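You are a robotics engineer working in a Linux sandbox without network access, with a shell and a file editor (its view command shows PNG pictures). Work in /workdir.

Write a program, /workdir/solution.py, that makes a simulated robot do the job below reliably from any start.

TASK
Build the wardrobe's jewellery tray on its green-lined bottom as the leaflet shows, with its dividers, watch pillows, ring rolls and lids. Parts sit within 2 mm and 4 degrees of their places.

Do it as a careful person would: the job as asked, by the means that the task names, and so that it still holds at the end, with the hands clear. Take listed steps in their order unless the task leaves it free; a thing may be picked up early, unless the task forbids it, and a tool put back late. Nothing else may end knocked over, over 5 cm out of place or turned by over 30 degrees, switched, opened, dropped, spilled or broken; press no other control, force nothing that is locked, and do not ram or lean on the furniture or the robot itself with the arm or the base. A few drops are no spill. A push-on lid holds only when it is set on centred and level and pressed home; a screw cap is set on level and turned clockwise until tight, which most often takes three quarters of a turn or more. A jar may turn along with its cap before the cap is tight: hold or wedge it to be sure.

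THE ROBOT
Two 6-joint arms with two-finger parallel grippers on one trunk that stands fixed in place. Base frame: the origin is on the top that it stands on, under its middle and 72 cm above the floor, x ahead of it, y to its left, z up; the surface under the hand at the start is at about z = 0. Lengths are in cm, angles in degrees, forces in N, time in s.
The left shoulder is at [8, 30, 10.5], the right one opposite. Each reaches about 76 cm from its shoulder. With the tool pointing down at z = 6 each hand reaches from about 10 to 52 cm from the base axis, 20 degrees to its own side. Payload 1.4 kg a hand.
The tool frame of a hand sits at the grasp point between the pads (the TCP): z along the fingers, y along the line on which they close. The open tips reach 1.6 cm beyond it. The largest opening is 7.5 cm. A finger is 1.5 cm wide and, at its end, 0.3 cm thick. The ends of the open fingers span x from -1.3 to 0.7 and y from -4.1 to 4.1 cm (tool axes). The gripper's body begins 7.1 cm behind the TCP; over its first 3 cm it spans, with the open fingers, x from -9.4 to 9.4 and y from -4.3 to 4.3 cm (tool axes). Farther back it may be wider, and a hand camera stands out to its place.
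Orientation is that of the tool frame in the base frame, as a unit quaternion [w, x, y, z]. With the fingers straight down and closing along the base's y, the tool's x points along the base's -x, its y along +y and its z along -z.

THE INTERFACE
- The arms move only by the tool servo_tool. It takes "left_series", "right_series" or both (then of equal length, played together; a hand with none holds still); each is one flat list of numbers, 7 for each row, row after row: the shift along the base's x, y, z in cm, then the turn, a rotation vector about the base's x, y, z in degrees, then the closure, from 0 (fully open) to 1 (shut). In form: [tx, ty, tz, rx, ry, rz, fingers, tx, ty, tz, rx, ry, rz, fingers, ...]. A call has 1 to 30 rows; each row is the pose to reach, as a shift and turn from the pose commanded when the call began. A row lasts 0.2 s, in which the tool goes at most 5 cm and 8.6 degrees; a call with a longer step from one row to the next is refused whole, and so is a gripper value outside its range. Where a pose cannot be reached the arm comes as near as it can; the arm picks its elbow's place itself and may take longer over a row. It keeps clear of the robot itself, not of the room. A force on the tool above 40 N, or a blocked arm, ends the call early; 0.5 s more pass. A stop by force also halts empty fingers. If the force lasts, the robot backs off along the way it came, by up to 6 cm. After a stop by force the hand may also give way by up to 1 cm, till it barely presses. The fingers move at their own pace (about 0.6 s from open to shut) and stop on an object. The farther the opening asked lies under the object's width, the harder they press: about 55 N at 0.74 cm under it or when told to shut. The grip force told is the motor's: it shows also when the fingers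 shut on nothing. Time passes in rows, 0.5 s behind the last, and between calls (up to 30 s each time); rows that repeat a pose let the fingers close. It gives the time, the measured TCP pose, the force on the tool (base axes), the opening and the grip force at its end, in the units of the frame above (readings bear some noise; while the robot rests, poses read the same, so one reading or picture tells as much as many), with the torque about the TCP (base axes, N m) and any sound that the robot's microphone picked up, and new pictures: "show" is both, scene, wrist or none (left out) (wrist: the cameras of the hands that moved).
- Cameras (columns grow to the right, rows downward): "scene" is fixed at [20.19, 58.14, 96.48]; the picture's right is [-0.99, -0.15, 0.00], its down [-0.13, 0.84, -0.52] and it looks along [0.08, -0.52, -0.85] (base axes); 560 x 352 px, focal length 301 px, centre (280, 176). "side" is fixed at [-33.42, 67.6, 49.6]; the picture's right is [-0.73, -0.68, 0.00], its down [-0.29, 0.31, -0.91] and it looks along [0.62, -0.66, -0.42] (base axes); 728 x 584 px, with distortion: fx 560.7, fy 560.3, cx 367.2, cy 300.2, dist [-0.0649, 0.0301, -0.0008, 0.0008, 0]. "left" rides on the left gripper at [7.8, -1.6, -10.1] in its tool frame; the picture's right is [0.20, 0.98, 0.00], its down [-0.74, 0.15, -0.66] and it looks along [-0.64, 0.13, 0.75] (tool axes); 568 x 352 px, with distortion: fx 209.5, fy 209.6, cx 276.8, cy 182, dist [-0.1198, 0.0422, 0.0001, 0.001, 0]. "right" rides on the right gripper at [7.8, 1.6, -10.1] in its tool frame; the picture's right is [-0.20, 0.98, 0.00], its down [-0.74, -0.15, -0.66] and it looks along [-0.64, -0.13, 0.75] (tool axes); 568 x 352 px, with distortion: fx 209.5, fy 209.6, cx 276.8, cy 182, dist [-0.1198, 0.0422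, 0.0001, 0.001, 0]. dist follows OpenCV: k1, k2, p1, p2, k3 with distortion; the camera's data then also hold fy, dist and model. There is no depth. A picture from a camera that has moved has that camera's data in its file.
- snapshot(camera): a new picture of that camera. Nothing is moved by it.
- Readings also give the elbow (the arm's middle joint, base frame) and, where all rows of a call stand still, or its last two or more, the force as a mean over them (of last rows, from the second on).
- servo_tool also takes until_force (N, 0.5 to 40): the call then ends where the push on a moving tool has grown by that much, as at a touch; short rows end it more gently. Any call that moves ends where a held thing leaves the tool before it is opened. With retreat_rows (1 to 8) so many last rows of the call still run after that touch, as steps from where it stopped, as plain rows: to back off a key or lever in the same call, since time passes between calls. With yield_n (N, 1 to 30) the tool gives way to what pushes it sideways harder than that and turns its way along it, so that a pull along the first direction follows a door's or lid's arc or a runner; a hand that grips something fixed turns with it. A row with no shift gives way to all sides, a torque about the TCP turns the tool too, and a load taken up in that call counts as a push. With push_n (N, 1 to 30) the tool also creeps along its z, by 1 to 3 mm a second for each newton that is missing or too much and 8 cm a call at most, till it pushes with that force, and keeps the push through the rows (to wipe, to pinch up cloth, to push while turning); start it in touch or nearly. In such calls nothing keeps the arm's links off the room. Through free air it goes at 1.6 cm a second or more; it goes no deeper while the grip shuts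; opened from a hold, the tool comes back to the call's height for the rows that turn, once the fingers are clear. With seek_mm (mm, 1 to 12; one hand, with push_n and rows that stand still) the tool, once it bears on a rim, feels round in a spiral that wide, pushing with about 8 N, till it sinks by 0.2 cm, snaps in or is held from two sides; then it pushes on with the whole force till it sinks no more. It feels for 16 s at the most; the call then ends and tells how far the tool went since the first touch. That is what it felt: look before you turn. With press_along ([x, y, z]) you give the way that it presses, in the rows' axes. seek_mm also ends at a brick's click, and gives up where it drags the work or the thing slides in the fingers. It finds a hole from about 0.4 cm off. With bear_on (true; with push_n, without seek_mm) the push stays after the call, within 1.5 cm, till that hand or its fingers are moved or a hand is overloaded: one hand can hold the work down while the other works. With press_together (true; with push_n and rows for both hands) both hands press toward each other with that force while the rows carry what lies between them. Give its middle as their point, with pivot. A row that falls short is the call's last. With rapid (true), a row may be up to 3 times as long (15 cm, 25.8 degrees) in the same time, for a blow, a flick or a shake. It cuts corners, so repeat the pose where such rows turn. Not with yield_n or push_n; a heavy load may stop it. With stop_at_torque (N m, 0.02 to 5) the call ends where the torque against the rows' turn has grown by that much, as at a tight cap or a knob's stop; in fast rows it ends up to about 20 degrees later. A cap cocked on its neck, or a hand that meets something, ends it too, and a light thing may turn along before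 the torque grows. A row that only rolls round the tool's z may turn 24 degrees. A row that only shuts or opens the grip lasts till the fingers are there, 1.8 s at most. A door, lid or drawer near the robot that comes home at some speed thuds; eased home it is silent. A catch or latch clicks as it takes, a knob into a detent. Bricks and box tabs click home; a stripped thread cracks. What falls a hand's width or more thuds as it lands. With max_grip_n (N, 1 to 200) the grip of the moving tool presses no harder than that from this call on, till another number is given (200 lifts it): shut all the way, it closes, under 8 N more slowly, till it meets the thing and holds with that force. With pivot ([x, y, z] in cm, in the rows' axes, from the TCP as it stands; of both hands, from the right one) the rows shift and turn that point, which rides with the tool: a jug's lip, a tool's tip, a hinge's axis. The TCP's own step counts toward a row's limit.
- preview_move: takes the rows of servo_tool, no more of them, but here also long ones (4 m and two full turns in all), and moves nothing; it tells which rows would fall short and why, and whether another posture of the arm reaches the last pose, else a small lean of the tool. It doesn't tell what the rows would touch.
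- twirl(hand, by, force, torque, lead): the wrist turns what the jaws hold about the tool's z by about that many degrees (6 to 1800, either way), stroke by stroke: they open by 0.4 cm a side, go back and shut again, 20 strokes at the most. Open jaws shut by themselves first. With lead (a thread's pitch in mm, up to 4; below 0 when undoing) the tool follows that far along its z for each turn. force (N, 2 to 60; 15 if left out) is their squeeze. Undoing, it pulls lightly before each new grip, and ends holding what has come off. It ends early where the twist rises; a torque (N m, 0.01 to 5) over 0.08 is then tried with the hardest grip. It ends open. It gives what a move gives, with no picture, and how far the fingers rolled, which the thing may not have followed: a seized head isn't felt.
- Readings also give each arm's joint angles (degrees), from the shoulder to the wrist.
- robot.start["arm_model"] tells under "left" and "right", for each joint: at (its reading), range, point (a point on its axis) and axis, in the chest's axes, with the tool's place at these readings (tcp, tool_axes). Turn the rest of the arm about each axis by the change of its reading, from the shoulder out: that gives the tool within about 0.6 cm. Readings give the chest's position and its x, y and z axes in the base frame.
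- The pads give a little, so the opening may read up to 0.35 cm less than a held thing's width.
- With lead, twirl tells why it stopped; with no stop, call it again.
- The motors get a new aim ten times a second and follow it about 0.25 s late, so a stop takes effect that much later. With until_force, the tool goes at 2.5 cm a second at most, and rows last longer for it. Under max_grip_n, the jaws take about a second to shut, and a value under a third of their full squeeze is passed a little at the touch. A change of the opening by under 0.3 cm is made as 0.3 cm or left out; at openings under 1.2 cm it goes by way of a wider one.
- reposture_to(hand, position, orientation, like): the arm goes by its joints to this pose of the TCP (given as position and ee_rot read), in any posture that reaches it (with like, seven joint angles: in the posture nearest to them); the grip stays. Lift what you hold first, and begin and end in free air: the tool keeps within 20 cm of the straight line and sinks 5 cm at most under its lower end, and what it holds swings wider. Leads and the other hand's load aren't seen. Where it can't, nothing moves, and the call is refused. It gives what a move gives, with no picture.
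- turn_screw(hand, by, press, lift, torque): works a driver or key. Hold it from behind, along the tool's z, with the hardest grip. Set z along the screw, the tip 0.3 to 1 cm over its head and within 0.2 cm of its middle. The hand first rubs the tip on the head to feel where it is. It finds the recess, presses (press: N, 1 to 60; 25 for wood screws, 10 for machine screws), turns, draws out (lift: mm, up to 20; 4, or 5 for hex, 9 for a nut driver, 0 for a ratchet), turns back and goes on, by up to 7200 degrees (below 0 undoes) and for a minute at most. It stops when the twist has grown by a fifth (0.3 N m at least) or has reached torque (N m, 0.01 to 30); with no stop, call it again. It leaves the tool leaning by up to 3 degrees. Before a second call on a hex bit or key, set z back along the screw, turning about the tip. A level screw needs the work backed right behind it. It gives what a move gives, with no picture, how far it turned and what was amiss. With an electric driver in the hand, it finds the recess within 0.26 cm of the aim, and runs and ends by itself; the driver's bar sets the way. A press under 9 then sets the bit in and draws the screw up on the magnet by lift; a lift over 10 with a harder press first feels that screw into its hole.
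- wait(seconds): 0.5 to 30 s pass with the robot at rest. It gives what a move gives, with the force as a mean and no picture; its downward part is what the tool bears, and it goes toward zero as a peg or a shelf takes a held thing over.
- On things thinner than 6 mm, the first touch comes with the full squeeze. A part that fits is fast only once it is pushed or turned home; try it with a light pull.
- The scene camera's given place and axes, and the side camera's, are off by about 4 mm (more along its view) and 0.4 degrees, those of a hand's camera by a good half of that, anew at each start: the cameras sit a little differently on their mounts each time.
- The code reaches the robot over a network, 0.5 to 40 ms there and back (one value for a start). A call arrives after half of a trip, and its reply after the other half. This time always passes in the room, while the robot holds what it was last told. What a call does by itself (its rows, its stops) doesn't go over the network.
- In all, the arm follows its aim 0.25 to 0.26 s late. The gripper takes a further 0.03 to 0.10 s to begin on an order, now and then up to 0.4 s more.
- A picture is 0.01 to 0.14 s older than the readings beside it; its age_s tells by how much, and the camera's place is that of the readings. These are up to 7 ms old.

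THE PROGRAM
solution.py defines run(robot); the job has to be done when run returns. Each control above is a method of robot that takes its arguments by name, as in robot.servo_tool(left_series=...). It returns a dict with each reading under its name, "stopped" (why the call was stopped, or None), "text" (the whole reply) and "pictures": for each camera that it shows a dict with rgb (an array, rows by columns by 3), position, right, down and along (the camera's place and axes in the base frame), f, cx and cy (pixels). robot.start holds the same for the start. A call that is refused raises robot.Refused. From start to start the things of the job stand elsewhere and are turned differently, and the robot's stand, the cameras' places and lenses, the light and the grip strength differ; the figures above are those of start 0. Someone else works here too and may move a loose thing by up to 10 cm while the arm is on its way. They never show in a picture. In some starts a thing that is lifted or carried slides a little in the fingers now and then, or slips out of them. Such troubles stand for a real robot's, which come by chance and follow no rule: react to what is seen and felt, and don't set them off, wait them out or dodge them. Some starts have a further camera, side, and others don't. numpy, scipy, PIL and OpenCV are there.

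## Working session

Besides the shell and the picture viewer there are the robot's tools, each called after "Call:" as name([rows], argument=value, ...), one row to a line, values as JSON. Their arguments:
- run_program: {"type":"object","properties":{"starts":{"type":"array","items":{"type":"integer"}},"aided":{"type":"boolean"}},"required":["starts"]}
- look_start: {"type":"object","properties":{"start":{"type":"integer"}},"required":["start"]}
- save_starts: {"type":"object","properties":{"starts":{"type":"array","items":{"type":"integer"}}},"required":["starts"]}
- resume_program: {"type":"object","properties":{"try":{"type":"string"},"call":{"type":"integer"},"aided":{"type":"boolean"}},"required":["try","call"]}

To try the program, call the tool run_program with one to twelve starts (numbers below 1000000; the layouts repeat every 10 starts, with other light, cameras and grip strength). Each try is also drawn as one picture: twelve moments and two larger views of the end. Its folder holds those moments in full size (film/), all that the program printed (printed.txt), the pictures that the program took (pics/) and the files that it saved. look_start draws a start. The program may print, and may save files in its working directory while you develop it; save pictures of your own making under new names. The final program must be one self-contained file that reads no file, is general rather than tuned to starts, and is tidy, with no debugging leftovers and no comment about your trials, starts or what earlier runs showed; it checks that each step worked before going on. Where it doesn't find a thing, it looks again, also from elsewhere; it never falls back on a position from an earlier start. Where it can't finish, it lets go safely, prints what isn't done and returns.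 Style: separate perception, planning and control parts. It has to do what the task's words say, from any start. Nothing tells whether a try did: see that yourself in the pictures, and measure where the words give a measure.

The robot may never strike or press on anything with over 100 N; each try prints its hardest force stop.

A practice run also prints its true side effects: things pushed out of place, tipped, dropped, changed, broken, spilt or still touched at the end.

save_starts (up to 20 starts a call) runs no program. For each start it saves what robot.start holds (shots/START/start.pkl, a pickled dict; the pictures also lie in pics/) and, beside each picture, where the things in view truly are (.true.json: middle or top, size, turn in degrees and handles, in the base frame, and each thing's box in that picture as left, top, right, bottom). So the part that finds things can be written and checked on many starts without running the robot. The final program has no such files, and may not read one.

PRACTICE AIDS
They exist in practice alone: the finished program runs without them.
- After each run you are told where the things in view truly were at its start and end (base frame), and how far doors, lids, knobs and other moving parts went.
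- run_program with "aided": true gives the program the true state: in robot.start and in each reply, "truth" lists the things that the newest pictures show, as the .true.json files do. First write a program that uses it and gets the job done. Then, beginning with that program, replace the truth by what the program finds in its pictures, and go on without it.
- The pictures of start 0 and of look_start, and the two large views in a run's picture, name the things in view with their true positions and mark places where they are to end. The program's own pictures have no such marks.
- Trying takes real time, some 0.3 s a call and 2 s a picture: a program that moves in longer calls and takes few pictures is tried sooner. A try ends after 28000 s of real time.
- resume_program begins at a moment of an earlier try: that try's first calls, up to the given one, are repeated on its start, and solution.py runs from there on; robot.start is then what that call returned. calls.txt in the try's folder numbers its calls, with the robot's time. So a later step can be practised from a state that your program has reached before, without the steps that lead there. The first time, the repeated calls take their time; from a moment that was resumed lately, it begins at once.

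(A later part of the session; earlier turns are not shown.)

```bash
cd /workdir && cat src/65_fitting.py src/60_arm.py
```

```text
# ======================================================================================
# Control: leading a held part into its seat
# ======================================================================================

# The boards whose grooves take the ends of a board.
MATES = {SHORT_WALL: LONG_WALL, LONG_DIVIDER: SHORT_WALL, SHORT_DIVIDER: LONG_WALL}


def sway(count, radius):
    """Circles, as complex numbers, of ten rows each; they swell at first and die away at last."""
    rows = np.arange(count)
    return radius * np.interp(rows, (0, 5, count - 8, count - 1), (0, 1, 1, 0)) \
        * np.exp(.2j * np.pi * rows)


class Fitting:
    """What fitting a board and fitting a block have in common."""

    def __init__(self, arm, seat):
        self.arm, self.seat, self.tracker = arm, seat, arm.tracker
        self.body, self.entry = arm.load, ENTRY[arm.load.kind]

    def arrive(self, T):
        """Carries the part over the tray and makes sure that the tray is still there."""
        tray = self.tracker.tray
        self.arm.travel_over(T, (2, 1))
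        self.tracker.unsettle(tray, .1)
        if joint_support(self.arm.check_hold(), tray).share < .45:
            self.tracker.unsettle(tray, 1)
            raise Trouble('the tray is not where it was')

    def hover(self, tool, times):
        for _ in range(times):
            self.arm.settle_at(tool())
            self.arm.check_hold(.01)

    def push(self, poses):
        self.arm.lead(poses)
        self.tracker.unsettle(self.tracker.tray, .04)
        self.arm.check_hold(.03)

    def repeat(self, attempt, times):
        """Makes ever bolder attempts until one works."""
        if not any(attempt(boldness) for boldness in range(times)):
            raise Trouble(f'the {self.body.kind} does not go in')

    def height(self):
        return rise(self.body.kind, self.body.pose, self.tracker.tray.pose @ self.seat)

    def finish(self, home=True):
        """Lets the part go. It is expected to lie in its seat then, or else to stand high in it."""
        arm, tray = self.arm, self.tracker.tray
        arm.relax()
        height = 0 if home else self.height()
        spread = np.array([.06, .06, .04 + height / 2] + [6 / self.body.shape.size[X]] * 3)
        arm.let_go(tray, 1)
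        self.tracker.put(self.body, shift(z=height) @ self.seat,
                         spread * (1 + (self.body.kind in CUSHIONS)), tray)
        arm.withdraw(4)


class BoardFitting(Fitting):
    """Starts the end of a board that the camera sees, then the other, and pushes it home. An
    end that meets the rim of its groove or the top of its pin is swayed until it sinks."""

    def __init__(self, arm, seat):
        super().__init__(arm, seat)
        self.on_pins = self.body.kind == LONG_WALL
        self.near = np.sign(self.body.value[X, X])
        self.half = PINS[-1, X] if self.on_pins else self.body.shape.size[X] / 2
        self.slope, self.short = (.8, 0) if self.on_pins else (1.4, -.15)

    def target(self):
        """The seat in the base frame, moved to where the grooves for it have come to be."""
        seat = self.seat
        mates = [b for b in self.tracker.all(MATES.get(self.body.kind)) if b.place is not None]
        if mates:
            ends = apply(seat, grid((-self.half, self.half), (0,), (self.entry,)))
            mates = [min(mates, key=lambda b: norm(b.place[:3, 3] - end)) for end in ends]
            a, b = (apply(mate.value @ inv(mate.place), end) for mate, end in zip(mates, ends))
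            seat = flat(*(a + b)[:2] / 2, seat[Z, 3], np.degrees(np.arctan2(*(b - a)[1::-1])))
        return self.tracker.tray.pose @ seat

    def tool(self, depths, along=0, across=(0, 0)):
        """The tool's pose at which the near and the far end are so deep in, and so far aside."""
        tilt, yaw = (np.degrees(np.arcsin(self.near * (a - b) / 2 / self.half))
                     for a, b in (depths, across))
        part = shift(self.near * (self.half + along), across[0], self.entry - depths[0]) \
            @ turn(Z, yaw) @ turn(Y, tilt) @ shift(-self.near * self.half)
        return self.target() @ part @ inv(self.body.value)

    def dipped(self, depth, aside=0j):
        """The tool's pose with the near end at a depth, and the far end held higher."""
        return self.tool((depth, depth - self.slope), self.short + self.on_pins * aside.real,
                         (aside.imag, aside.imag))

    def depths(self):
        """How deep the near and the far end are in; one that is beside its pin is not in."""
        ends = apply(inv(self.target()) @ self.body.pose,
                     grid((self.near * self.half, -self.near * self.half), (0,), (0,)))
        return np.where(self.on_pins & (np.abs(ends[:, Y]) > .5), 0, self.entry - ends[:, Z])

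    def near_end_is_in(self):
        return self.depths()[0] > (.35 if self.on_pins else .65)

    def start_near_end(self, boldness):
        self.hover(lambda: self.dipped(-.7), 2)
        count = 29 if boldness == 0 else 56
        depths = np.interp(np.linspace(0, 1, count), (0, .1, .8, 1),
                           (-.7, -.2, .7, 1 if self.on_pins else 1.4))
        aside = sway(count, .1 + .16 * (boldness % 3))
        self.push([self.dipped(*row) for row in zip(depths, aside)])
        return self.near_end_is_in()

    def start_far_end(self, boldness):
        """In grooves the near end is kept against the back of its own, for the far end to clear."""
        if not self.near_end_is_in():
            self.repeat(self.start_near_end, 5)
        depths = np.interp(np.linspace(0, 1, 56), (0, .1, .7, 1),
                           (-.6, -.3, .8, 1.3 if self.on_pins else 1.9))
        aside = sway(56, .22 + .2 * boldness)
        along = np.interp(depths, (-.6, -.3, .6, 1), (self.short, *[.3 + .1 * boldness] * 2, 0)) \
            + np.interp(depths, (.6, 1), (0, .7)) * aside.real
        self.push([self.tool((max(d, .8 if self.on_pins else 1), d), a * (not self.on_pins), (0, s))
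                   for d, a, s in zip(depths, along, aside.imag)])
        if not self.on_pins and np.subtract(*self.depths()) > .35:
            self.note_far_end_on_rim()
        return self.depths().min() > (.4 if self.on_pins else 1.2)

    def note_far_end_on_rim(self):
        """A far end that lags lies on the rim, and has swung the board in the pads, which the
        camera hardly shows."""
        self.tracker.unsettle(self.body, 1, slide=.05)
        self.tracker.constrain(self.body, self.tracker.tray, [(-self.near * self.half, 0, 0)], Z,
                               WALL_TOP, .15)

    def push_home(self, boldness):
        """The board is home at its full depth, or near that once it goes no deeper."""
        before, beyond = self.depths().min(), self.entry + .8 + .5 * boldness
        depths = np.r_[np.linspace(before - .2, beyond, 12 + int(3 * self.entry)), [beyond] * 4]
        self.push([self.tool((d, d), s.real, (s.imag, s.imag))
                   for d, s in zip(depths, sway(len(depths), .08 + .15 * boldness))])
        after = self.depths().min()
        return after > self.entry - (.45 if boldness and after < before + .08 else .15)

    def run(self):
        """Tells whether the board went home. One that sticks is let go, since drawing it back
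        would lift the boards that it is wedged in."""
        self.arrive(self.dipped(-1.3))
        self.repeat(self.start_far_end, 4)
        home = False
        try:
            home = any(self.push_home(boldness) for boldness in range(3))
        finally:
            self.finish(home)
        return home


class BlockFitting(Fitting):
    """Lowers a cushion or a lid into its cell."""

    def tool(self, height, x=0, y=0):
        return self.tracker.tray.pose @ self.seat @ shift(x, y, height) @ inv(self.body.value)

    def outward(self):
        """Which way along its y the seat lies from the tray's middle."""
        return np.sign(self.seat[:2, 3] @ self.seat[:2, Y])

    def lower_cushion(self, boldness):
        """A cushion goes down until the fingers reach the dividers, and slides the rest. A roll
        ends against its divider, away from the other roll."""
        release, count = RELEASE[self.body.kind], 59 + 30 * (boldness > 0)
        heights = np.interp(np.linspace(0, 1, count), (0, .06, .8, .96),
                            (self.entry + .5, self.entry - .1, release,
                             release - .9 - .8 * boldness))
        aside = sway(count, .22 + .14 * boldness)
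        if self.body.kind == ROLL:
            aside += 1j * self.outward() * np.interp(range(count), (count - 12, count - 4),
                                                     (0, .15))
        self.push([self.tool(*row) for row in zip(heights, aside.real, aside.imag)])
        return self.height() < release + .5 + .15 * boldness

    def lower_lid(self, boldness):
        """A lid passes the wall's top with room, then goes down along the wall."""
        heights = np.interp(np.linspace(0, 1, 56), (0, .15, .3, .85, 1),
                            (self.entry + .5, 1.1, .85, -.2, -.6))
        across = self.outward() * np.interp(heights, (.9, 1.1), (.2 + .1 * boldness, -.25))
        along = sway(56, .15 + .17 * boldness).real
        self.push([self.tool(*row) for row in zip(heights, along, across)])
        return self.height() < .35

    def lower(self, boldness):
        self.hover(lambda: self.tool(self.entry + .5), 2)
        return self.lower_lid(boldness) if self.body.kind == LID else self.lower_cushion(boldness)

    def run(self):
        """Tells whether the part went home."""
        self.arrive(self.tool(self.entry + 1.3))
        self.repeat(self.lower, 5)
        self.finish()
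        return self.body.kind == LID


def press_home(arm, body, seat, grasp):
    """Presses on a part in its seat with the shut fingers, which are set as for a grasp. Tells
    whether they find its top where it belongs."""
    tracker, tool, soft = arm.tracker, seat @ grasp.pose, body.kind in CUSHIONS
    tool[Z, 3] += seat[Z, 3] + body.shape.size[Z] - apply(tool, finger_points(0))[:, Z].min()
    above = shift(z=2.8 if soft else 1.5 + rise(body.kind, body.value, seat)) @ tool

    def height():
        tracker.refit(arm.view(), tracker.tray, (.03, .3))
        return (inv(tracker.tray.pose) @ arm.hand.pose - tool)[Z, 3]

    arm.opening = 0
    arm.travel_over(tracker.tray.pose @ above, (2, 1))
    for _ in range(2 - soft):
        height()
        arm.settle_at(tracker.tray.pose @ above)
    height()
    tracker.put(body, seat, [.03] * 3 + [.3] * 3, tracker.tray)
    for beyond in (1.2, 2.2, 3.2):
        arm.ease_to(tracker.tray.pose @ shift(z=-beyond) @ tool, .3, 4, touching=True)
        if (found := height()) < (.35 if soft else .2):
            break
    arm.ease_to(tracker.tray.pose @ shift(z=3) @ tool)
    return -.7 < found < (.7 if soft else .35)


# ======================================================================================
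# Control: one arm
# ======================================================================================

ROW_SHIFT, ROW_TURN = 4.3, 7.5      # the longest step from one row to the next
GRIP_FORCE = {ROLL: 12, PILLOW: 12}

# Shaking the joints by this much from row to row frees them from their friction.
SHAKE = np.array([.6, 1.4, -1.4, .9, .8, .8])


def row_lengths(poses, start):
    """How far poses are from a start, in longest rows."""
    turns = Rotation.from_matrix(poses[:, :3, :3] @ start[:3, :3].T).magnitude()
    return np.maximum(norm(poses[:, :3, 3] - start[:3, 3], axis=1) / ROW_SHIFT,
                      np.degrees(turns) / ROW_TURN)


def snapshot(robot, tracker, camera):
    return tracker.view(camera, robot.snapshot(camera=camera)['pictures'][camera])


class Arm:
    """Moves a tool to where it truly has to be, grips, and looks through its camera."""

    def __init__(self, robot, planner, side):
        self.robot, self.planner, self.side = robot, planner, side
        self.tracker, self.hand = planner.tracker, planner.tracker.hands[side]
        self.commanded, self.opening = read_pose(robot.start, side), self.hand.opening
        self.grasp, self.taken_from, self.setbacks = None, None, 0

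    @property
    def load(self):
        return self.tracker.held_by(self.side)

    def posture(self):
        """The posture last commanded."""
        return self.hand.chain.inverse(self.commanded)

    def aim(self):
        """The true pose that the last command stands for."""
        return self.hand.pose_at(self.posture())

    def series(self, poses, opening):
        """The rows that lead from the commanded pose through some poses."""
        closure = np.clip(1 - opening / FULL_OPENING, 0, 1)
        rows = [np.r_[difference(T, self.commanded), closure] for T in poses]
        return {self.side + '_series': np.ravel(rows).tolist()}

    def play(self, postures, touching=False, **options):
        """Runs through postures, a row for each or more where it takes that."""
        poses, last = [], self.commanded
        for T in self.hand.chain.forward(
                np.clip(postures, *(self.hand.chain.limits + (.2, -.2)).T)):
            count = int(row_lengths(T[None], last)[0] - 1e-3) + 1
            poses += list(between(last, T, np.linspace(0, 1, count + 1)[1:]))
            last = T
        while poses:
            turns = [norm(difference(T, self.commanded)[3:]) for T in poses[:30]]
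            count = (np.maximum.accumulate(turns) < 120).sum()
            reply = self.robot.servo_tool(**self.series(poses[:count], self.opening), show='none',
                                          **options)
            self.tracker.follow(reply, touching)
            self.commanded, poses = poses[count - 1], poses[count:]
            if reply['stopped'] or 'out of reach' in reply['text']:
                self.commanded = read_pose(reply, self.side)
                raise Trouble(f'the {self.side} arm was stopped: '
                              f'{reply["stopped"] or "out of reach"}')

    def would_pass(self, postures, opening):
        """Whether the robot says that it would let the arm go to and through some postures."""
        way = self.planner.path(self.side, postures[0])
        way = np.vstack([way[np.linspace(0, len(way) - 1, 20).astype(int)], postures[1:]])
        reply = self.robot.preview_move(**self.series(self.hand.chain.forward(way), opening))
        return 'fall short' not in reply['text']

    def postures_for(self, poses):
        q, margin = self.planner.reach(self.side, np.asarray(poses))
        if margin.min() < -.8:
            raise Trouble(f'the {self.side} arm does not reach')
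        return q

    def travel(self, goal):
        """Goes to a posture by a clear way."""
        way = self.planner.path(self.side, goal)
        poses, last, stops = self.hand.chain.forward(way), self.commanded, []
        while not stops or stops[-1] < len(way) - 1:
            first = stops[-1] + 1 if stops else 0
            pace = min(1, .3 + .25 * len(stops), .3 + .06 * (len(way) - first))
            within = np.cumsum(row_lengths(poses[first:], last) > pace) == 0
            stops.append(first + max(0, within.sum() - 1))
            last = poses[stops[-1]]
        self.play(way[stops])

    def travel_over(self, T, heights):
        """Goes by a clear way to above a pose, by the first of some heights that it reaches."""
        self.travel(self.postures_for(self.planner.highest(self.side, T, heights)))

    def is_parked(self):
        return np.abs(self.hand.joints - self.planner.rest(self.side)).max() < 5

    def park(self):
        if not self.is_parked():
            self.travel(self.planner.rest(self.side))

    def lead(self, poses, touching=True):
        """Leads the tool through poses, a row for each, with the joints shaken loose."""
        q = self.postures_for(poses)
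        swings = np.linspace(*(.7, .4) if touching else (1, .25), len(q)) \
            * (-1) ** np.arange(len(q))
        self.play(np.vstack([q + np.outer(swings, SHAKE), q[-1]]), touching)

    def ease_to(self, T, pace=.8, rows_to_settle=1, touching=False):
        """Goes straight to a pose, by so many cm a row."""
        step = difference(T, self.aim())
        count = 1 + int(max(norm(step[:3]), norm(step[3:]) / 4) / pace)
        shares = np.r_[np.linspace(0, 1, count + 1)[1:], np.ones(rows_to_settle)]
        self.lead(between(self.aim(), T, shares), touching)

    def settle_at(self, T):
        """Comes to rest at a pose in free air; later commands make up for how far it fell short."""
        self.ease_to(T, rows_to_settle=8)
        self.commanded = self.hand.chain.forward(.4 * self.posture() + .6 * self.hand.joints)

    def relax(self):
        """Stops pressing on whatever the hand touches."""
        self.ease_to(self.hand.pose, rows_to_settle=3, touching=True)

    def lift(self, heights=(7, 6, 5, 3.5, 2.2)):
        self.ease_to(self.planner.highest(self.side, self.aim(), heights))

    def withdraw(self, distance):
        """Draws the fingers back along themselves, as far as the arm allows."""
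        self.ease_to(self.planner.first_reached(self.side, [
            self.aim() @ shift(z=-share * distance) for share in (1, .8, .6, .4, 0)]))

    def grip(self, opening, **options):
        self.opening = min(opening, FULL_OPENING)
        self.play([self.posture()] * 4, **options)

    def view(self):
        return snapshot(self.robot, self.tracker, self.side)

    def close_on(self, body, grasp):
        """Grips a part that is between the fingers."""
        soft = body.kind in GRIP_FORCE
        self.grip(0, max_grip_n=GRIP_FORCE.get(body.kind, 200))
        if abs(self.hand.opening - grasp.width + .15) > (.9 if soft else .35):
            if not body.parent:
                self.tracker.lose(body)
            raise Trouble(f'the fingers missed the {body.kind}')
        self.grasp, self.taken_from, self.setbacks = grasp, body.pose, 0

    def take_over(self, body):
        """Takes the gripped part as moving with the hand, and as lying square between the pads."""
        on_knob = body.kind == LID and self.grasp.use != PASS
        self.tracker.attach(body, self.hand, [.1, .5, .05, 5, .5, .5 if on_knob else 4])
        between_pads = [(0, 0, 0), (0, 0, 4)] if on_knob else \
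            apply(squared(self.grasp).pose, [(0, 0, 2), (-4, 0, -2), (4, 0, -2)])
        askew = np.median(np.abs(self.grasp.pose[:3, Y]))
        self.tracker.constrain(body, self.hand, between_pads, Y, 0,
                               .08 + 1.5 * askew if body.kind in CUSHIONS else .015)
        body.place = None

    def hold(self):
        """The grasp as it has turned out."""
        return self.grasp._replace(pose=inv(self.load.value))

    def is_empty(self):
        return self.hand.opening < self.grasp.width / 2

    def see_hold(self, slip):
        """Looks how the part lies between the fingers now, where it may have slipped so far."""
        if self.is_empty():
            raise Trouble(f'the {self.load.kind} has slipped out')
        return self.tracker.refit(self.view(), self.load, (slip, .3, 1))

    def check_hold(self, slip=.07):
        """Makes sure that it is known how the part lies between the fingers."""
        support = self.see_hold(slip)
        if support[self.load].poor:
            raise Trouble(f'the {self.load.kind} has shifted in the fingers')
        return support

    def let_go(self, parent, spare):
        """Opens the fingers by so much; the part then stays with another frame, or with none."""
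        self.tracker.attach(self.load, parent, [.1, .1, .2, 1, 1, 1])
        self.grip(self.hand.opening + spare)

    def get_clear(self):
        """Gets out of whatever the hand was at, with its part if it still has it."""
        self.grip(self.opening)
        if self.load and self.is_empty():
            self.tracker.lose(self.load)
        if not self.load and self.opening == 0:
            self.grip(self.hand.opening + 1)
        if self.load:
            self.lift()
        elif not self.is_parked():
            self.withdraw(4)
```

```bash
cd /workdir && cat src/70_job.py
```

```text
# ======================================================================================
# Control: looking around
# ======================================================================================

# Points on the robot's left whose surroundings, with those on its right, cover the arms' reach.
LOOKOUTS = np.array([(14, 54, 0), (40, 42, 0), (42, 12, 0), (14, 12, 0)], float)


class Scout:
    """Moves the cameras about for the finder."""

    def __init__(self, robot, planner, arms):
        self.robot, self.planner, self.arms = robot, planner, arms
        self.tracker, self.finder = planner.tracker, Finder(planner.tracker)
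        self.first_views = [self.tracker.view(*item) for item in robot.start['pictures'].items()]
        self.visited, self.surveyed = [], False

    def fixed_views(self):
        for arm in self.arms.values():
            arm.park()
        return [snapshot(self.robot, self.tracker, camera)
                for camera in self.tracker.cameras if camera not in SIDES]

    def look(self, side, target, radius, lowest, unlike):
        self.arms[other_side(side)].park()
        self.arms[side].travel(self.planner.viewpoint(side, target, radius, lowest, unlike))
        return self.arms[side].view()

    def tour(self, targets, radius, lowest):
        """A view of each point, by the nearer hand and from where it has not lately looked."""
        views = []
        for target in targets:
            views.append(self.look(SIDES[int(target[Y] < 0)], target, radius, lowest, self.visited))
            self.visited = self.visited[-11:] + [views[-1].pose[:3, 3]]
        return views

    def tour_of_table(self):
        targets = np.vstack([LOOKOUTS, LOOKOUTS * (1, -1, 1)])
        on_table = cell_values(ndimage.binary_dilation(self.finder.table, iterations=20), targets)
        return self.tour(targets[on_table], 12, 18)

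    def survey(self):
        """Finds everything for the first time."""
        for arm in self.arms.values():
            arm.travel(np.r_[arm.hand.joints[0], RAISED[1:]])
        views = self.first_views + self.fixed_views()
        self.finder.glance(views)
        views += self.tour_of_table()
        self.finder.first_look(views)
        self.finder.take_stock(views, [AT_REST])
        self.finder.glance(views)
        if self.tracker.lost(*KIT, *HOLDERS):
            self.finder.take_stock(views[-8:] + self.tour_of_table(), [AT_REST])
        self.surveyed = True

    def search(self, point):
        """Finds out what has changed around a point, and looks elsewhere for what is gone."""
        views, target = [], point.clip((10, -70, 0), (60, 70, 0))
        for more in (lambda: self.tour([target] * 3, 11, 14) + self.fixed_views(),
                     self.tour_of_table):
            views += more()
            self.finder.sift(views, .5)
            if self.tracker.lost(*KIT, *HOLDERS):
                self.finder.take_stock(views, [AT_REST, TUMBLED])
            if not self.tracker.lost(*KIT):
                break


# ======================================================================================
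# Control: the job
# ======================================================================================

MOST_STEPS, MOST_TROUBLES = 120, 25


class Builder:
    """Does, step by step, whatever brings the tray nearer to being done."""

    def __init__(self, robot):
        self.robot, self.tracker = robot, Tracker(robot.start)
        self.planner = Planner(self.tracker)
        self.arms = {side: Arm(robot, self.planner, side) for side in SIDES}
        self.scout = Scout(robot, self.planner, self.arms)
        self.finder = self.scout.finder
        self.focus, self.home = self.tracker.tray, set()
        self.troubles, self.setbacks, self.upset = 0, 0, False

    def jobs(self):
        """The kinds and places that are still empty, in the leaflet's order."""
        return [(kind, place) for kind, places in PLACES.items() for place in places
                if not any(body.place is not None and norm((body.place - place)[:3, 3]) < .1
                           for body in self.tracker.all(kind))]

    def route(self, kind):
        places = [place for wanted, place in self.jobs() if wanted == kind]
        return Route(self.planner, self.finder.bare_table, kind, places)

    def confirm(self, arm, body, amounts):
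        """Makes sure that a part is where it is thought to be. Tells whether it also lies the
        way round that it was thought to."""
        view, upright = arm.view(), is_upright(body.pose)
        if joint_support(self.tracker.refit(view, body, amounts, other_rests(body)), body).poor:
            if not body.parent:
                self.tracker.lose(body)
            raise Trouble(f'the {body.kind} is not where it was')
        if body.kind in BOARDS and body.parent is not self.tracker.tray:
            return not self.finder.turn_right(body, [view])
        return body.kind not in CUSHIONS or is_upright(body.pose) == upright

    def reach_for(self, arm, body, grasp):
        """Brings the open fingers round a part, unless it proves to lie another way round."""
        arm.opening, self.focus = grasp.opening, body
        before = grasp.pose @ shift(z=-5 if body.is_held else -grasp.depth)
        arm.travel_over(body.pose @ before, () if body.is_held else (5, 3.5, 2, 1))
        if not self.confirm(arm, body, (.05, .4) if body.parent else (.4, 1.2)):
            return False
        for goal, tolerance in ((before, .4), (grasp.pose, .15)):
            for _ in range(3):
                arm.settle_at(body.pose @ goal)
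                if not self.confirm(arm, body, (.02, .4)):
                    arm.withdraw(4)
                    return False
                if norm((inv(arm.hand.pose) @ body.pose @ goal)[:2, 3]) < tolerance:
                    break
        return True

    def has_room(self, side, body, grasp):
        """Whether a hand can come down on a part and lift it. Near the robot's own foot only
        the robot can tell."""
        arm, tool = self.arms[side], body.pose @ grasp.pose
        before, inward = tool @ shift(z=-grasp.depth), (arm.hand.chain.base - tool[:3, 3])[:2]
        q, margin = self.planner.reach(side, shift(*.7 * inward / norm(inward)) @ np.array(
            [shift(z=5) @ before, before, tool, shift(z=3.5) @ tool, shift(z=7) @ tool]))
        q = q[margin > 0]
        if not len(q) or self.planner.gaps(side, q, grasp.opening)[:, 3].min() > 2:
            return True
        self.arms[other_side(side)].park()
        arm.travel(np.r_[np.clip(q[0, 0], -75, 75), RAISED[1:]])
        return arm.would_pass(q, grasp.opening)

    def take(self, side, body, grasp):
        arm = self.arms[side]
        self.arms[other_side(side)].park()
        if self.reach_for(arm, body, grasp):
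            arm.close_on(body, grasp)
            arm.take_over(body)
            arm.lift()
            arm.check_hold()

    def take_one_of(self, route, bodies, choices=()):
        """Takes a part by the first choice that works, or in any way, or makes room to take it."""
        for choice in itertools.chain(choices, route.makeshifts(bodies, 2 * self.setbacks)):
            if self.has_room(*choice):
                return self.take(*choice)
        shove = plan_shove(route, self.finder.table, [body for body in bodies if not in_slot(body)])
        if not shove:
            raise Trouble(f'no {route.kind} is within reach')
        return self.shove(*shove)

    def shove(self, side, body, grasp, step):
        """Pushes a part along with the shut fingers; it then has to be found anew."""
        arm = self.arms[side]
        self.arms[other_side(side)].park()
        arm.opening, self.focus = 0, body
        arm.travel_over(body.pose @ grasp.pose, (7, 6, 5, 3.5))
        self.confirm(arm, body, (.4, 1.2))
        arm.settle_at(body.pose @ grasp.pose)
        arm.ease_to(pose(step) @ arm.aim(), .4, 3, touching=True)
        arm.ease_to(pose(-step / norm(step)) @ arm.hand.pose)
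        arm.lift()
        body.value = pose(step) @ body.value
        self.tracker.lose(body)
        self.upset = True

    def stand(self, arm, spot):
        """Sets a held part down on the table, even if it is unclear just how it is held."""
        body = arm.load
        arm.travel_over(spot @ inv(body.value), (5, 3.5, 2.2))
        arm.see_hold(.07)
        arm.settle_at(shift(z=.8) @ spot @ inv(body.value))
        arm.see_hold(.02)
        arm.ease_to(shift(z=-.4) @ spot @ inv(body.value), .3, 4, touching=True)
        arm.let_go(None, arm.grasp.opening - arm.grasp.width)
        feet = apply(inv(spot), spot[:3, 3] * (1, 1, 0) + grid((-2, 2), (-2, 2), (0,)))
        self.tracker.constrain(body, None, feet, Z, 0, .1)
        arm.withdraw(arm.grasp.depth + 1)
        self.confirm(arm, body, (.1, .5))

    def hand_over(self, giver, offer, grasp):
        body, taker = giver.load, self.arms[other_side(giver.side)]
        giver.travel_over(offer @ inv(body.value), ())
        giver.settle_at(giver.aim())
        giver.check_hold()
        if self.reach_for(taker, body, grasp):
            taker.close_on(body, grasp)
            taker.take_over(body)
            giver.grip(giver.grasp.opening)
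            giver.withdraw(5)
            taker.check_hold()

    def put_aside(self, arm):
        """Sets a held part down wherever there is room."""
        spot = self.route(arm.load.kind).any_spot(arm.side, arm.load, arm.hold(), arm.taken_from)
        self.stand(arm, arm.taken_from if spot is None else spot)

    def fit(self, arm, seat):
        body = arm.load
        self.home.discard(body)
        if (BoardFitting if body.kind in BOARDS else BlockFitting)(arm, seat).run():
            self.home.add(body)
            self.inspect(arm, body)
        self.setbacks = 0

    def inspect(self, arm, body):
        """Looks from another side whether a part, and all the others, sit in their places."""
        tracker = self.tracker
        view = self.scout.look(arm.side, (body.middle + tracker.tray.middle) / 2, 7, 12,
                               [tracker.cameras[arm.side].pose[:3, 3]])
        tracker.unsettle(tracker.tray, .05)
        for part, seen in tracker.refit(view, body, (0, .3, .8)).items():
            if part.parent is tracker.tray and part.kind not in CUSHIONS:
                seat = tracker.seat_of(part)
                if seat is None or seen.expected * (.5 - seen.share) > 4 \
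                        or part is body and seen.expected > 15 and seen.poor:
                    tracker.unsettle(part, .3)
                    raise Trouble(f'a {part.kind} does not sit in its place')
                if rise(part.kind, part.value, seat) > .3:
                    self.home.discard(part)

    def press(self, body):
        """Presses a part home, by the arm that is at hand if it can."""
        route = Route(self.planner, None, body.kind, [body.place])
        options = [(grasp.cost + 3 * arm.is_parked(), side, grasp)
                   for side, arm in self.arms.items() for grasp in route.fitting[side][:1]]
        self.home.add(body)
        if options:
            _, side, grasp = min(options, key=lambda option: option[0])
            self.arms[other_side(side)].park()
            self.focus = body
            if not press_home(self.arms[side], body, next(route.fittings(side, [grasp]))[1], grasp):
                self.tracker.lose(body)
                raise Trouble(f'a {body.kind} does not lie in its place')
            if body.kind not in CUSHIONS:
                self.inspect(self.arms[side], body)

    def advance(self, arm, kind):
        """Brings a held part one step nearer to its place, or sets it down to take it anew."""
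        body = arm.load
        self.arms[other_side(arm.side)].park()
        step = body.kind == kind and arm.setbacks < 2 \
            and self.route(kind).next_step(arm.side, body, arm.hold())
        if not step:
            self.setbacks += 1
            self.put_aside(arm)
        elif step.action == STAND:
            self.stand(arm, step.pose)
        elif step.action == PASS:
            self.hand_over(arm, step.pose, step.grasp)
        else:
            self.fit(arm, step.pose)

    def bring_tray_nearer(self):
        """Pulls the tray to where the arms reach its empty places, or first takes a part that
        lies in the way of that."""
        tray, loose = self.tracker.tray, [body for body in self.tracker.resting
                                          if body.kind in PLACES and not body.parent]
        pulls = (plan_pull(self.planner, self.finder.table, jobs, movable)
                 for movable in ([], loose) for jobs in (self.jobs(), self.jobs()[:1]))
        pull = next(filter(None, pulls), None)
        if not pull:
            raise Trouble('the tray is out of reach')
        if pull.in_way:
            self.finder.reserve(tray.shape, pose(pull.step) @ tray.pose)
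            self.take_one_of(self.route(pull.in_way[0].kind), pull.in_way[:1])
        else:
            self.pull_tray(pull.side, pull.wall, pull.grasp, pull.step)

    def pull_tray(self, side, wall, grasp, step):
        arm, tray = self.arms[side], self.tracker.tray
        self.arms[other_side(side)].park()
        self.reach_for(arm, wall, grasp)
        arm.close_on(wall, grasp)
        self.home.discard(wall)
        start, origin, way, drawn = arm.aim(), tray.middle, step / norm(step), 0
        try:
            while drawn < norm(step) + 5 \
                    and (rest := norm(step) - (tray.middle - origin) @ way) > .4:
                before, drawn = arm.hand.pose, drawn + np.clip(rest, 1, 3)
                arm.ease_to(pose(drawn * way) @ start, .3, 3, touching=True)
                tray.value = shift(*(arm.hand.pose - before)[:2, 3]) @ tray.value
                self.confirm(arm, tray, (.3, 1))
        finally:
            arm.relax()
            arm.grip(arm.hand.opening + 1.5)
        arm.withdraw(4)
        self.confirm(arm, tray, (.1, .5))

    def recover(self):
        """Gets the hands clear and finds out how things lie now."""
        point = self.focus.middle
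        for arm in sorted(self.arms.values(), key=lambda arm: arm.load is not None):
            arm.setbacks += 1
            arm.get_clear()
        self.tracker.unsettle(self.tracker.tray, .3)
        self.scout.search(point)
        self.upset = False

    def unpressed(self):
        """The parts that lie in their seats but are not known to be home."""
        seated = [body for body in self.tracker.bodies if body.place is not None]
        self.home &= set(seated)
        return [body for body in seated if body not in self.home]

    def strays(self):
        """The loose parts that lie in or on the tray."""
        tray = self.tracker.tray
        return [body for body in self.tracker.resting if body.kind in PLACES and not body.parent
                and (np.abs(apply(inv(tray.pose), body.middle)) < tray.shape.size / 2)[:2].all()]

    def step(self):
        loaded = [arm for arm in self.arms.values() if arm.load]
        if self.unpressed() and not loaded:
            return self.press(self.unpressed()[0])
        kind, tray, strays = self.jobs()[0][0], self.tracker.tray, self.strays()
        loose = [body for body in self.tracker.all(kind) if body.place is None]
        if not tray.known or not (loaded or loose):
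            self.focus = self.tracker.lost(kind)[0] if tray.known else tray
            raise Trouble(f'a {self.focus.kind} is missing')
        route, whim = self.route(kind), 2 * self.setbacks
        if loaded:
            self.advance(loaded[0], kind)
        elif route.is_open():
            first = [body for body in loose if body in strays]
            self.take_one_of(route, loose, itertools.chain(route.choices(first, whim),
                                                           route.choices(loose, whim)))
        elif strays:
            self.take_one_of(self.route(strays[0].kind), strays[:1])
        else:
            self.bring_tray_nearer()

    def build(self):
        for _ in range(MOST_STEPS):
            try:
                if not self.scout.surveyed:
                    self.scout.survey()
                if self.upset:
                    self.recover()
                self.tracker.note_places()
                if not self.jobs() and not self.unpressed():
                    return
                self.step()
            except Exception as trouble:
                print(f'Trouble: {trouble}.')
                self.troubles += 1
                self.setbacks += 1
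                self.upset = True
                if self.troubles > MOST_TROUBLES:
                    return

    def clear_away(self):
        """Leaves the hands empty and out of the way."""
        for arm in self.arms.values():
            for action in (lambda: self.upset and arm.get_clear(),
                           lambda: arm.load and self.put_aside(arm), arm.park):
                try:
                    action()
                except Exception as trouble:
                    print(f'Trouble: {trouble}.')


def run(robot):
    builder = Builder(robot)
    builder.build()
    builder.clear_away()
    undone = [kind for kind, _ in builder.jobs()]
    print(f'Not in place: {", ".join(undone)}.' if undone else 'The tray is built.')
```

```bash
cd /workdir && cat src/00_head.py src/10_kit.py
```

```text
"""Builds the jewellery tray with two arms.

The file has four parts: models (geometry, the kit, the arms), perception (finding and
tracking things in the pictures), planning (grasps and paths) and control (the moves
and the job). Lengths are in cm, angles in degrees, and poses are 4 x 4 matrices.
"""
import itertools
from collections import namedtuple
from functools import cache, cached_property
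from types import SimpleNamespace

import cv2
import numpy as np
from scipy import ndimage
from scipy.spatial import ConvexHull
from scipy.spatial.distance import cdist
from scipy.spatial.transform import Rotation

SIDES = ('left', 'right')
X, Y, Z = range(3)
norm = np.linalg.norm


class Trouble(Exception):
    """A step did not work out."""


def other_side(side):
    return SIDES[1 - SIDES.index(side)]


# ======================================================================================
# Models: poses
# ======================================================================================

def rot(vector):
    return cv2.Rodrigues(np.radians(np.asarray(vector, float)))[0]


def rotvec(matrix):
    return Rotation.from_matrix(matrix).as_rotvec(degrees=True)


def pose(position=(0, 0, 0), rotation=np.eye(3)):
    T = np.eye(4)
    T[:3, :3], T[:3, 3] = rotation, position
    return T


def shift(x=0, y=0, z=0):
    return pose((x, y, z))


def turn(axis, angles):
    """The rotation about one axis, for one angle or for an array of them."""
    angles = np.radians(angles)
    i, j = (axis + 1) % 3, (axis + 2) % 3
    T = np.zeros(np.shape(angles) + (4, 4))
    T[..., axis, axis] = T[..., 3, 3] = 1
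    T[..., i, i] = T[..., j, j] = np.cos(angles)
    T[..., j, i] = np.sin(angles)
    T[..., i, j] = -T[..., j, i]
    return T


def flat(x, y, z, yaw):
    return shift(x, y, z) @ turn(Z, yaw)


def inv(T):
    return np.linalg.inv(T)


def apply(T, points):
    return np.asarray(points, float) @ T[:3, :3].T + T[:3, 3]


def apply_each(poses, points):
    return points @ np.swapaxes(poses[..., :3, :3], -1, -2) + poses[..., None, :3, 3]


def nudge(T, step):
    """Shifts a pose and turns it about its own origin, both in its parent's axes."""
    return pose(T[:3, 3] + step[:3], rot(step[3:]) @ T[:3, :3])


def difference(A, B):
    """The step that nudges pose B onto pose A."""
    return np.r_[A[:3, 3] - B[:3, 3], rotvec(A[:3, :3] @ B[:3, :3].T)]


def between(A, B, shares):
    """Poses on the straight way from A to B."""
    step = difference(B, A)
    return np.array([nudge(A, share * step) for share in shares])


def screws(axes, origin):
    """Turns a nudge in these axes about this origin into a twist about the base origin."""
    return np.block([[axes, np.radians(np.cross(origin, axes.T).T)], [np.zeros((3, 3)), axes]])


def heading(T):
    return np.degrees(np.arctan2(T[1, 0], T[0, 0]))


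def is_upright(T):
    return T[Z, Z] > .8


def grid(*axes):
    return np.array(list(itertools.product(*axes)), float)


HALF_TURN = turn(Z, 180)


# ======================================================================================
# Models: the kit
# ======================================================================================

TABLE, WALNUT, GREEN, PINE, RED, CREAM, BRASS, UNKNOWN = range(8)


class Solid:
    """A convex piece of one material; a smooth one has no edges but its outline."""

    def __init__(self, cloud, material, smooth=False):
        hull = ConvexHull(cloud)
        self.material, self.smooth = material, smooth
        self.cloud = hull.points[hull.vertices]
        self.planes = np.unique(hull.equations.round(5), axis=0)
        self.low, self.high = self.cloud.min(0), self.cloud.max(0)

    def distance(self, points):
        """How far points are outside a box or a wedge; below zero inside."""
        beyond = points @ self.planes[:, :3].T + self.planes[:, 3]
        return norm(np.maximum(beyond, 0), axis=-1) + np.minimum(beyond.max(-1), 0)


def box(x, y, z, material):
    """A box from three ranges; a single number is a size about the origin."""
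    return Solid(grid(*[(-r / 2, r / 2) if np.isscalar(r) else r for r in (x, y, z)]), material)


def peg(x, y, rings, material):
    angles = np.linspace(0, 2 * np.pi, 16, endpoint=False)
    return Solid([(x + r * np.cos(a), y + r * np.sin(a), z) for r, z in rings for a in angles],
                 material, smooth=True)


def cushion(size, radius, material):
    corner = np.array([v for v in grid(*[(0, .42, 1)] * 3) if v.max() == 1])
    corner = np.array(size) / 2 - radius + radius * corner / norm(corner, axis=1)[:, None]
    cloud = np.vstack([corner * signs for signs in grid(*[(-1, 1)] * 3)])
    return Solid(cloud + (0, 0, size[Z] / 2), material, smooth=True)


def between_cuts(length, cuts):
    """What is left of a length after cuts (middle, width) on both sides of its middle."""
    ends = sorted(s * middle + e * width / 2 for middle, width in cuts
                  for s in (-1, 1) for e in (-1, 1))
    ends = [-length / 2, *ends, length / 2]
    return list(zip(ends[::2], ends[1::2]))


class Shape:
    """Solids that form one thing, and fewer that bound it for the arms to keep clear of."""

    def __init__(self, solids, bounds=None):
        self.solids = solids
        self.low = np.min([s.low for s in solids], 0)
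        self.high = np.max([s.high for s in solids], 0)
        self.size, self.middle = self.high - self.low, (self.high + self.low) / 2
        self.bounds = bounds or [box(*zip(self.low, self.high), UNKNOWN)]

    def distance(self, points):
        return np.min([bound.distance(points) for bound in self.bounds], 0)

    @cached_property
    def edges(self, spacing=.3):
        """Rows of point and step along those edges that the joined boxes still have."""
        boxes = [s for s in self.solids if len(s.cloud) == 8 and s.material != UNKNOWN]
        rows = [np.zeros((0, 6))]
        for solid, axis, corner in itertools.product(boxes, range(3), grid((0, 1), (0, 1))):
            size, across = solid.high - solid.low, [(axis + 1) % 3, (axis + 2) % 3]
            if size[axis] < .2:
                continue
            count = max(2, int(size[axis] / spacing))
            step = np.eye(3)[axis] * size[axis] / count
            points = solid.low + np.outer(np.arange(count) + .5, step)
            points[:, across] += corner * size[across]
            around = np.full((4, count), -1)
            for materials, side in zip(around, ((-1, -1), (1, -1), (1, 1), (-1, 1))):
                probe = points.copy()
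                probe[:, across] += .004 * np.array(side)
                for other in boxes:
                    materials[((probe > other.low) & (probe < other.high)).all(1)] = other.material
            a, b, c, d = around
            level = ((a == b) & (c == d)) | ((a == d) & (b == c))
            rows.append(np.c_[points, np.tile(step, (count, 1))][~level & (around.min(0) < 0)])
        return np.unique(np.vstack(rows).round(4), axis=0)

    def corners(self):
        return grid(*zip(self.low, self.high))

    @cached_property
    def skin(self):
        """Points on the edges of the bounding box."""
        corners = self.corners()
        return np.vstack([np.linspace(a, b, 2 + int(norm(a - b) / 1.2))
                          for a, b in itertools.combinations(corners, 2) if (a != b).sum() == 1])


def wall(length, thickness, grooves):
    back, cut, front = -thickness / 2, thickness / 2 - .4, thickness / 2
    return [box(length, (back, cut), (0, 4.5), WALNUT)] + \
        [box(x, (cut, front), (0, 4.5), WALNUT) for x in between_cuts(length, grooves)]


def divider(length, notch_at, whole, notched):
    return [box(length, .6, whole, PINE)] + \
        [box(x, .6, notched, PINE) for x in between_cuts(length, [(notch_at, .68)])]


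SLOTS, SLOT_FLOOR = (-6.75, -2.25, 2.25, 6.75), .9


def holder(length):
    """A plate with two combs; the boards stand in them along its x."""
    rails = [sorted(s * np.array([length / 2 - 2.3, length / 2 - .8])) for s in (-1, 1)]
    teeth = between_cuts(17.5, [(y, 1) for y in SLOTS if y > 0])
    plate = box(length, 17.5, (0, .6), PINE)
    return Shape([plate] + [box(x, 17.5, (.6, .9), PINE) for x in rails]
                 + [box(x, y, (.9, 2.1), PINE) for x in rails for y in teeth],
                 bounds=[plate] + [box(x, 17.5, (.6, 2.1), PINE) for x in rails])


FLOOR, WALL_TOP, DIVIDER_TOP = .9, 5.4, 4.5     # heights in the tray's frame
PINS = grid((-8.5, 8.5), (-8.9, 8.9), (FLOOR + .9,))


def lined_bottom():
    plate, lining = box(27, 19, (0, FLOOR), WALNUT), box(23.7, 16.5, (FLOOR, FLOOR + .04), GREEN)
    pins = [peg(x, y, [(.3, FLOOR), (.3, top - .15), (.18, top)], PINE) for x, y, top in PINS]
    return Shape([plate, lining] + pins,
                 bounds=[plate] + [box(*zip(pin.low, pin.high), PINE) for pin in pins])


BOTTOM, LONG_WALL, SHORT_WALL, LONG_DIVIDER, SHORT_DIVIDER, ROLL, PILLOW, LID = KIT = (
    'bottom', 'long wall', 'short wall', 'long divider', 'short divider', 'ring roll',
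    'watch pillow', 'lid')
LONG_HOLDER, SHORT_HOLDER = HOLDERS = 'long holder', 'short holder'
LEAFLET = 'leaflet'
BOARDS = (LONG_WALL, SHORT_WALL, LONG_DIVIDER, SHORT_DIVIDER)
IN_GROOVES = (SHORT_WALL, LONG_DIVIDER, SHORT_DIVIDER)
CUSHIONS = (ROLL, PILLOW)
HELD_IN = dict(zip(BOARDS, HOLDERS * 2))

# Each origin is under the thing's middle; x is along its length and grooves face +y.
SHAPES = {kind: Shape(solids) for kind, solids in {
    LONG_WALL: wall(27, 1.2, [(12.4, 1.08), (4.2, .68)]),
    SHORT_WALL: wall(17.32, 1, [(2.9, .68)]),
    LONG_DIVIDER: divider(24.52, 4.2, (0, 1.8), (1.8, 3.6)),
    SHORT_DIVIDER: divider(17.32, 2.9, (1.8, 3.6), (0, 1.8)),
    ROLL: [cushion((7.6, 2.5, 3.2), .83, RED)],
    PILLOW: [cushion((7.2, 5, 3.8), 1.1, CREAM)],
    LID: [box(7.66, 4.95, (0, .6), WALNUT), box(8.3, 4.95, (.6, 1), WALNUT),
          peg(0, 0, [(.6, 1), (.6, 2.6)], BRASS)],
}.items()}
EASEL = [Solid([(x, y, z) for x in (-21, 21) for y, z in ((-11.75, 0), (11.75, 0), (8, 23.6),
                                                          (11.75, 23.6))], UNKNOWN)]
SHAPES.update({BOTTOM: lined_bottom(), LONG_HOLDER: holder(20), SHORT_HOLDER: holder(14),
               LEAFLET: Shape(EASEL, EASEL)})


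def marks(*groups):
    return np.vstack([np.c_[grid(*where), np.tile(normal, (len(grid(*where)), 1))]
                      for *where, normal in groups])


# Points in the grooves, notches and holes that tell which way round a board is, each with the
# normal of its face.
MARKS = {
    LONG_WALL: marks(((-12.4, -4.2, 4.2, 12.4), (.6,), (.7, 2.2, 3.8), (0, 1, 0)),
                     ((-12.4, -4.2, 4.2, 12.4), (.42,), (4.5,), (0, 0, 1)),
                     ((-12.4, -4.2, 4.2, 12.4), (.42,), (0,), (0, 0, -1)),
                     ((-8.5, 8.5), (-.1, 0, .1), (0,), (0, 0, -1))),
    SHORT_WALL: marks(((-2.9, 2.9), (.5,), (.7, 2.2, 3.8), (0, 1, 0)),
                      ((-2.9, 2.9), (.32,), (4.5,), (0, 0, 1)),
                      ((-2.9, 2.9), (.32,), (0,), (0, 0, -1))),
    LONG_DIVIDER: marks(*[((-4.2, 4.2), (.3 * s,), (2.4, 3), (0, s, 0)) for s in (-1, 1)]),
    SHORT_DIVIDER: marks(*[((-2.9, 2.9), (.3 * s,), (.6, 1.2), (0, s, 0)) for s in (-1, 1)]),
}


def pair(x, y, z, yaw):
    return [flat(x, y, z, yaw), flat(-x, -y, z, yaw + 180)]


# The places in the tray's frame, in the leaflet's order.
PLACES = {
    LONG_WALL: pair(0, -8.9, FLOOR, 0),
    SHORT_WALL: pair(12.4, 0, FLOOR, 90),
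    LONG_DIVIDER: pair(0, -2.9, FLOOR, 0),
    SHORT_DIVIDER: pair(4.2, 0, FLOOR, 90),
    ROLL: pair(0, -1.28, FLOOR, 0),
    PILLOW: pair(8.2, 0, FLOOR, 0),
    LID: pair(0, -5.75, DIVIDER_TOP - .6, 0),
}

# How far above its place a part first meets the tray.
ENTRY = {LONG_WALL: .9, SHORT_WALL: 4.5, LONG_DIVIDER: 4.5, SHORT_DIVIDER: 4.5,
         ROLL: 3.6, PILLOW: 4.5, LID: 1.5}


def seats(kind, places):
    """The poses that a part may have in some places; a wall has its grooves inward."""
    ways = [np.eye(4)] if kind in (LONG_WALL, SHORT_WALL) else [np.eye(4), HALF_TURN]
    return [place @ way for place in places for way in ways]


def seat_of(kind, T):
    """The seat in which a part lies, going by its pose in the tray's frame, or None. A board
    may still stand high in it, and where its ends are does not show if they are in grooves."""
    corners, slack = SHAPES[kind].corners(), .7 if kind in CUSHIONS else .35
    for seat in seats(kind, PLACES[kind]):
        errors = apply(inv(seat) @ T, corners) - corners
        errors[:, X] -= errors[:, X].clip(-1, 1) * (kind in IN_GROOVES)
        errors[:, Z] -= errors[:, Z].clip(-.3, .8 * ENTRY[kind] * (kind in BOARDS))
        if norm(errors, axis=1).max() < slack:
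            return seat
    return None


def rise(kind, T, seat):
    """How far the highest corner of a part's underside is above a seat."""
    return apply(inv(seat) @ T, SHAPES[kind].corners()[::2])[:, Z].max()
```

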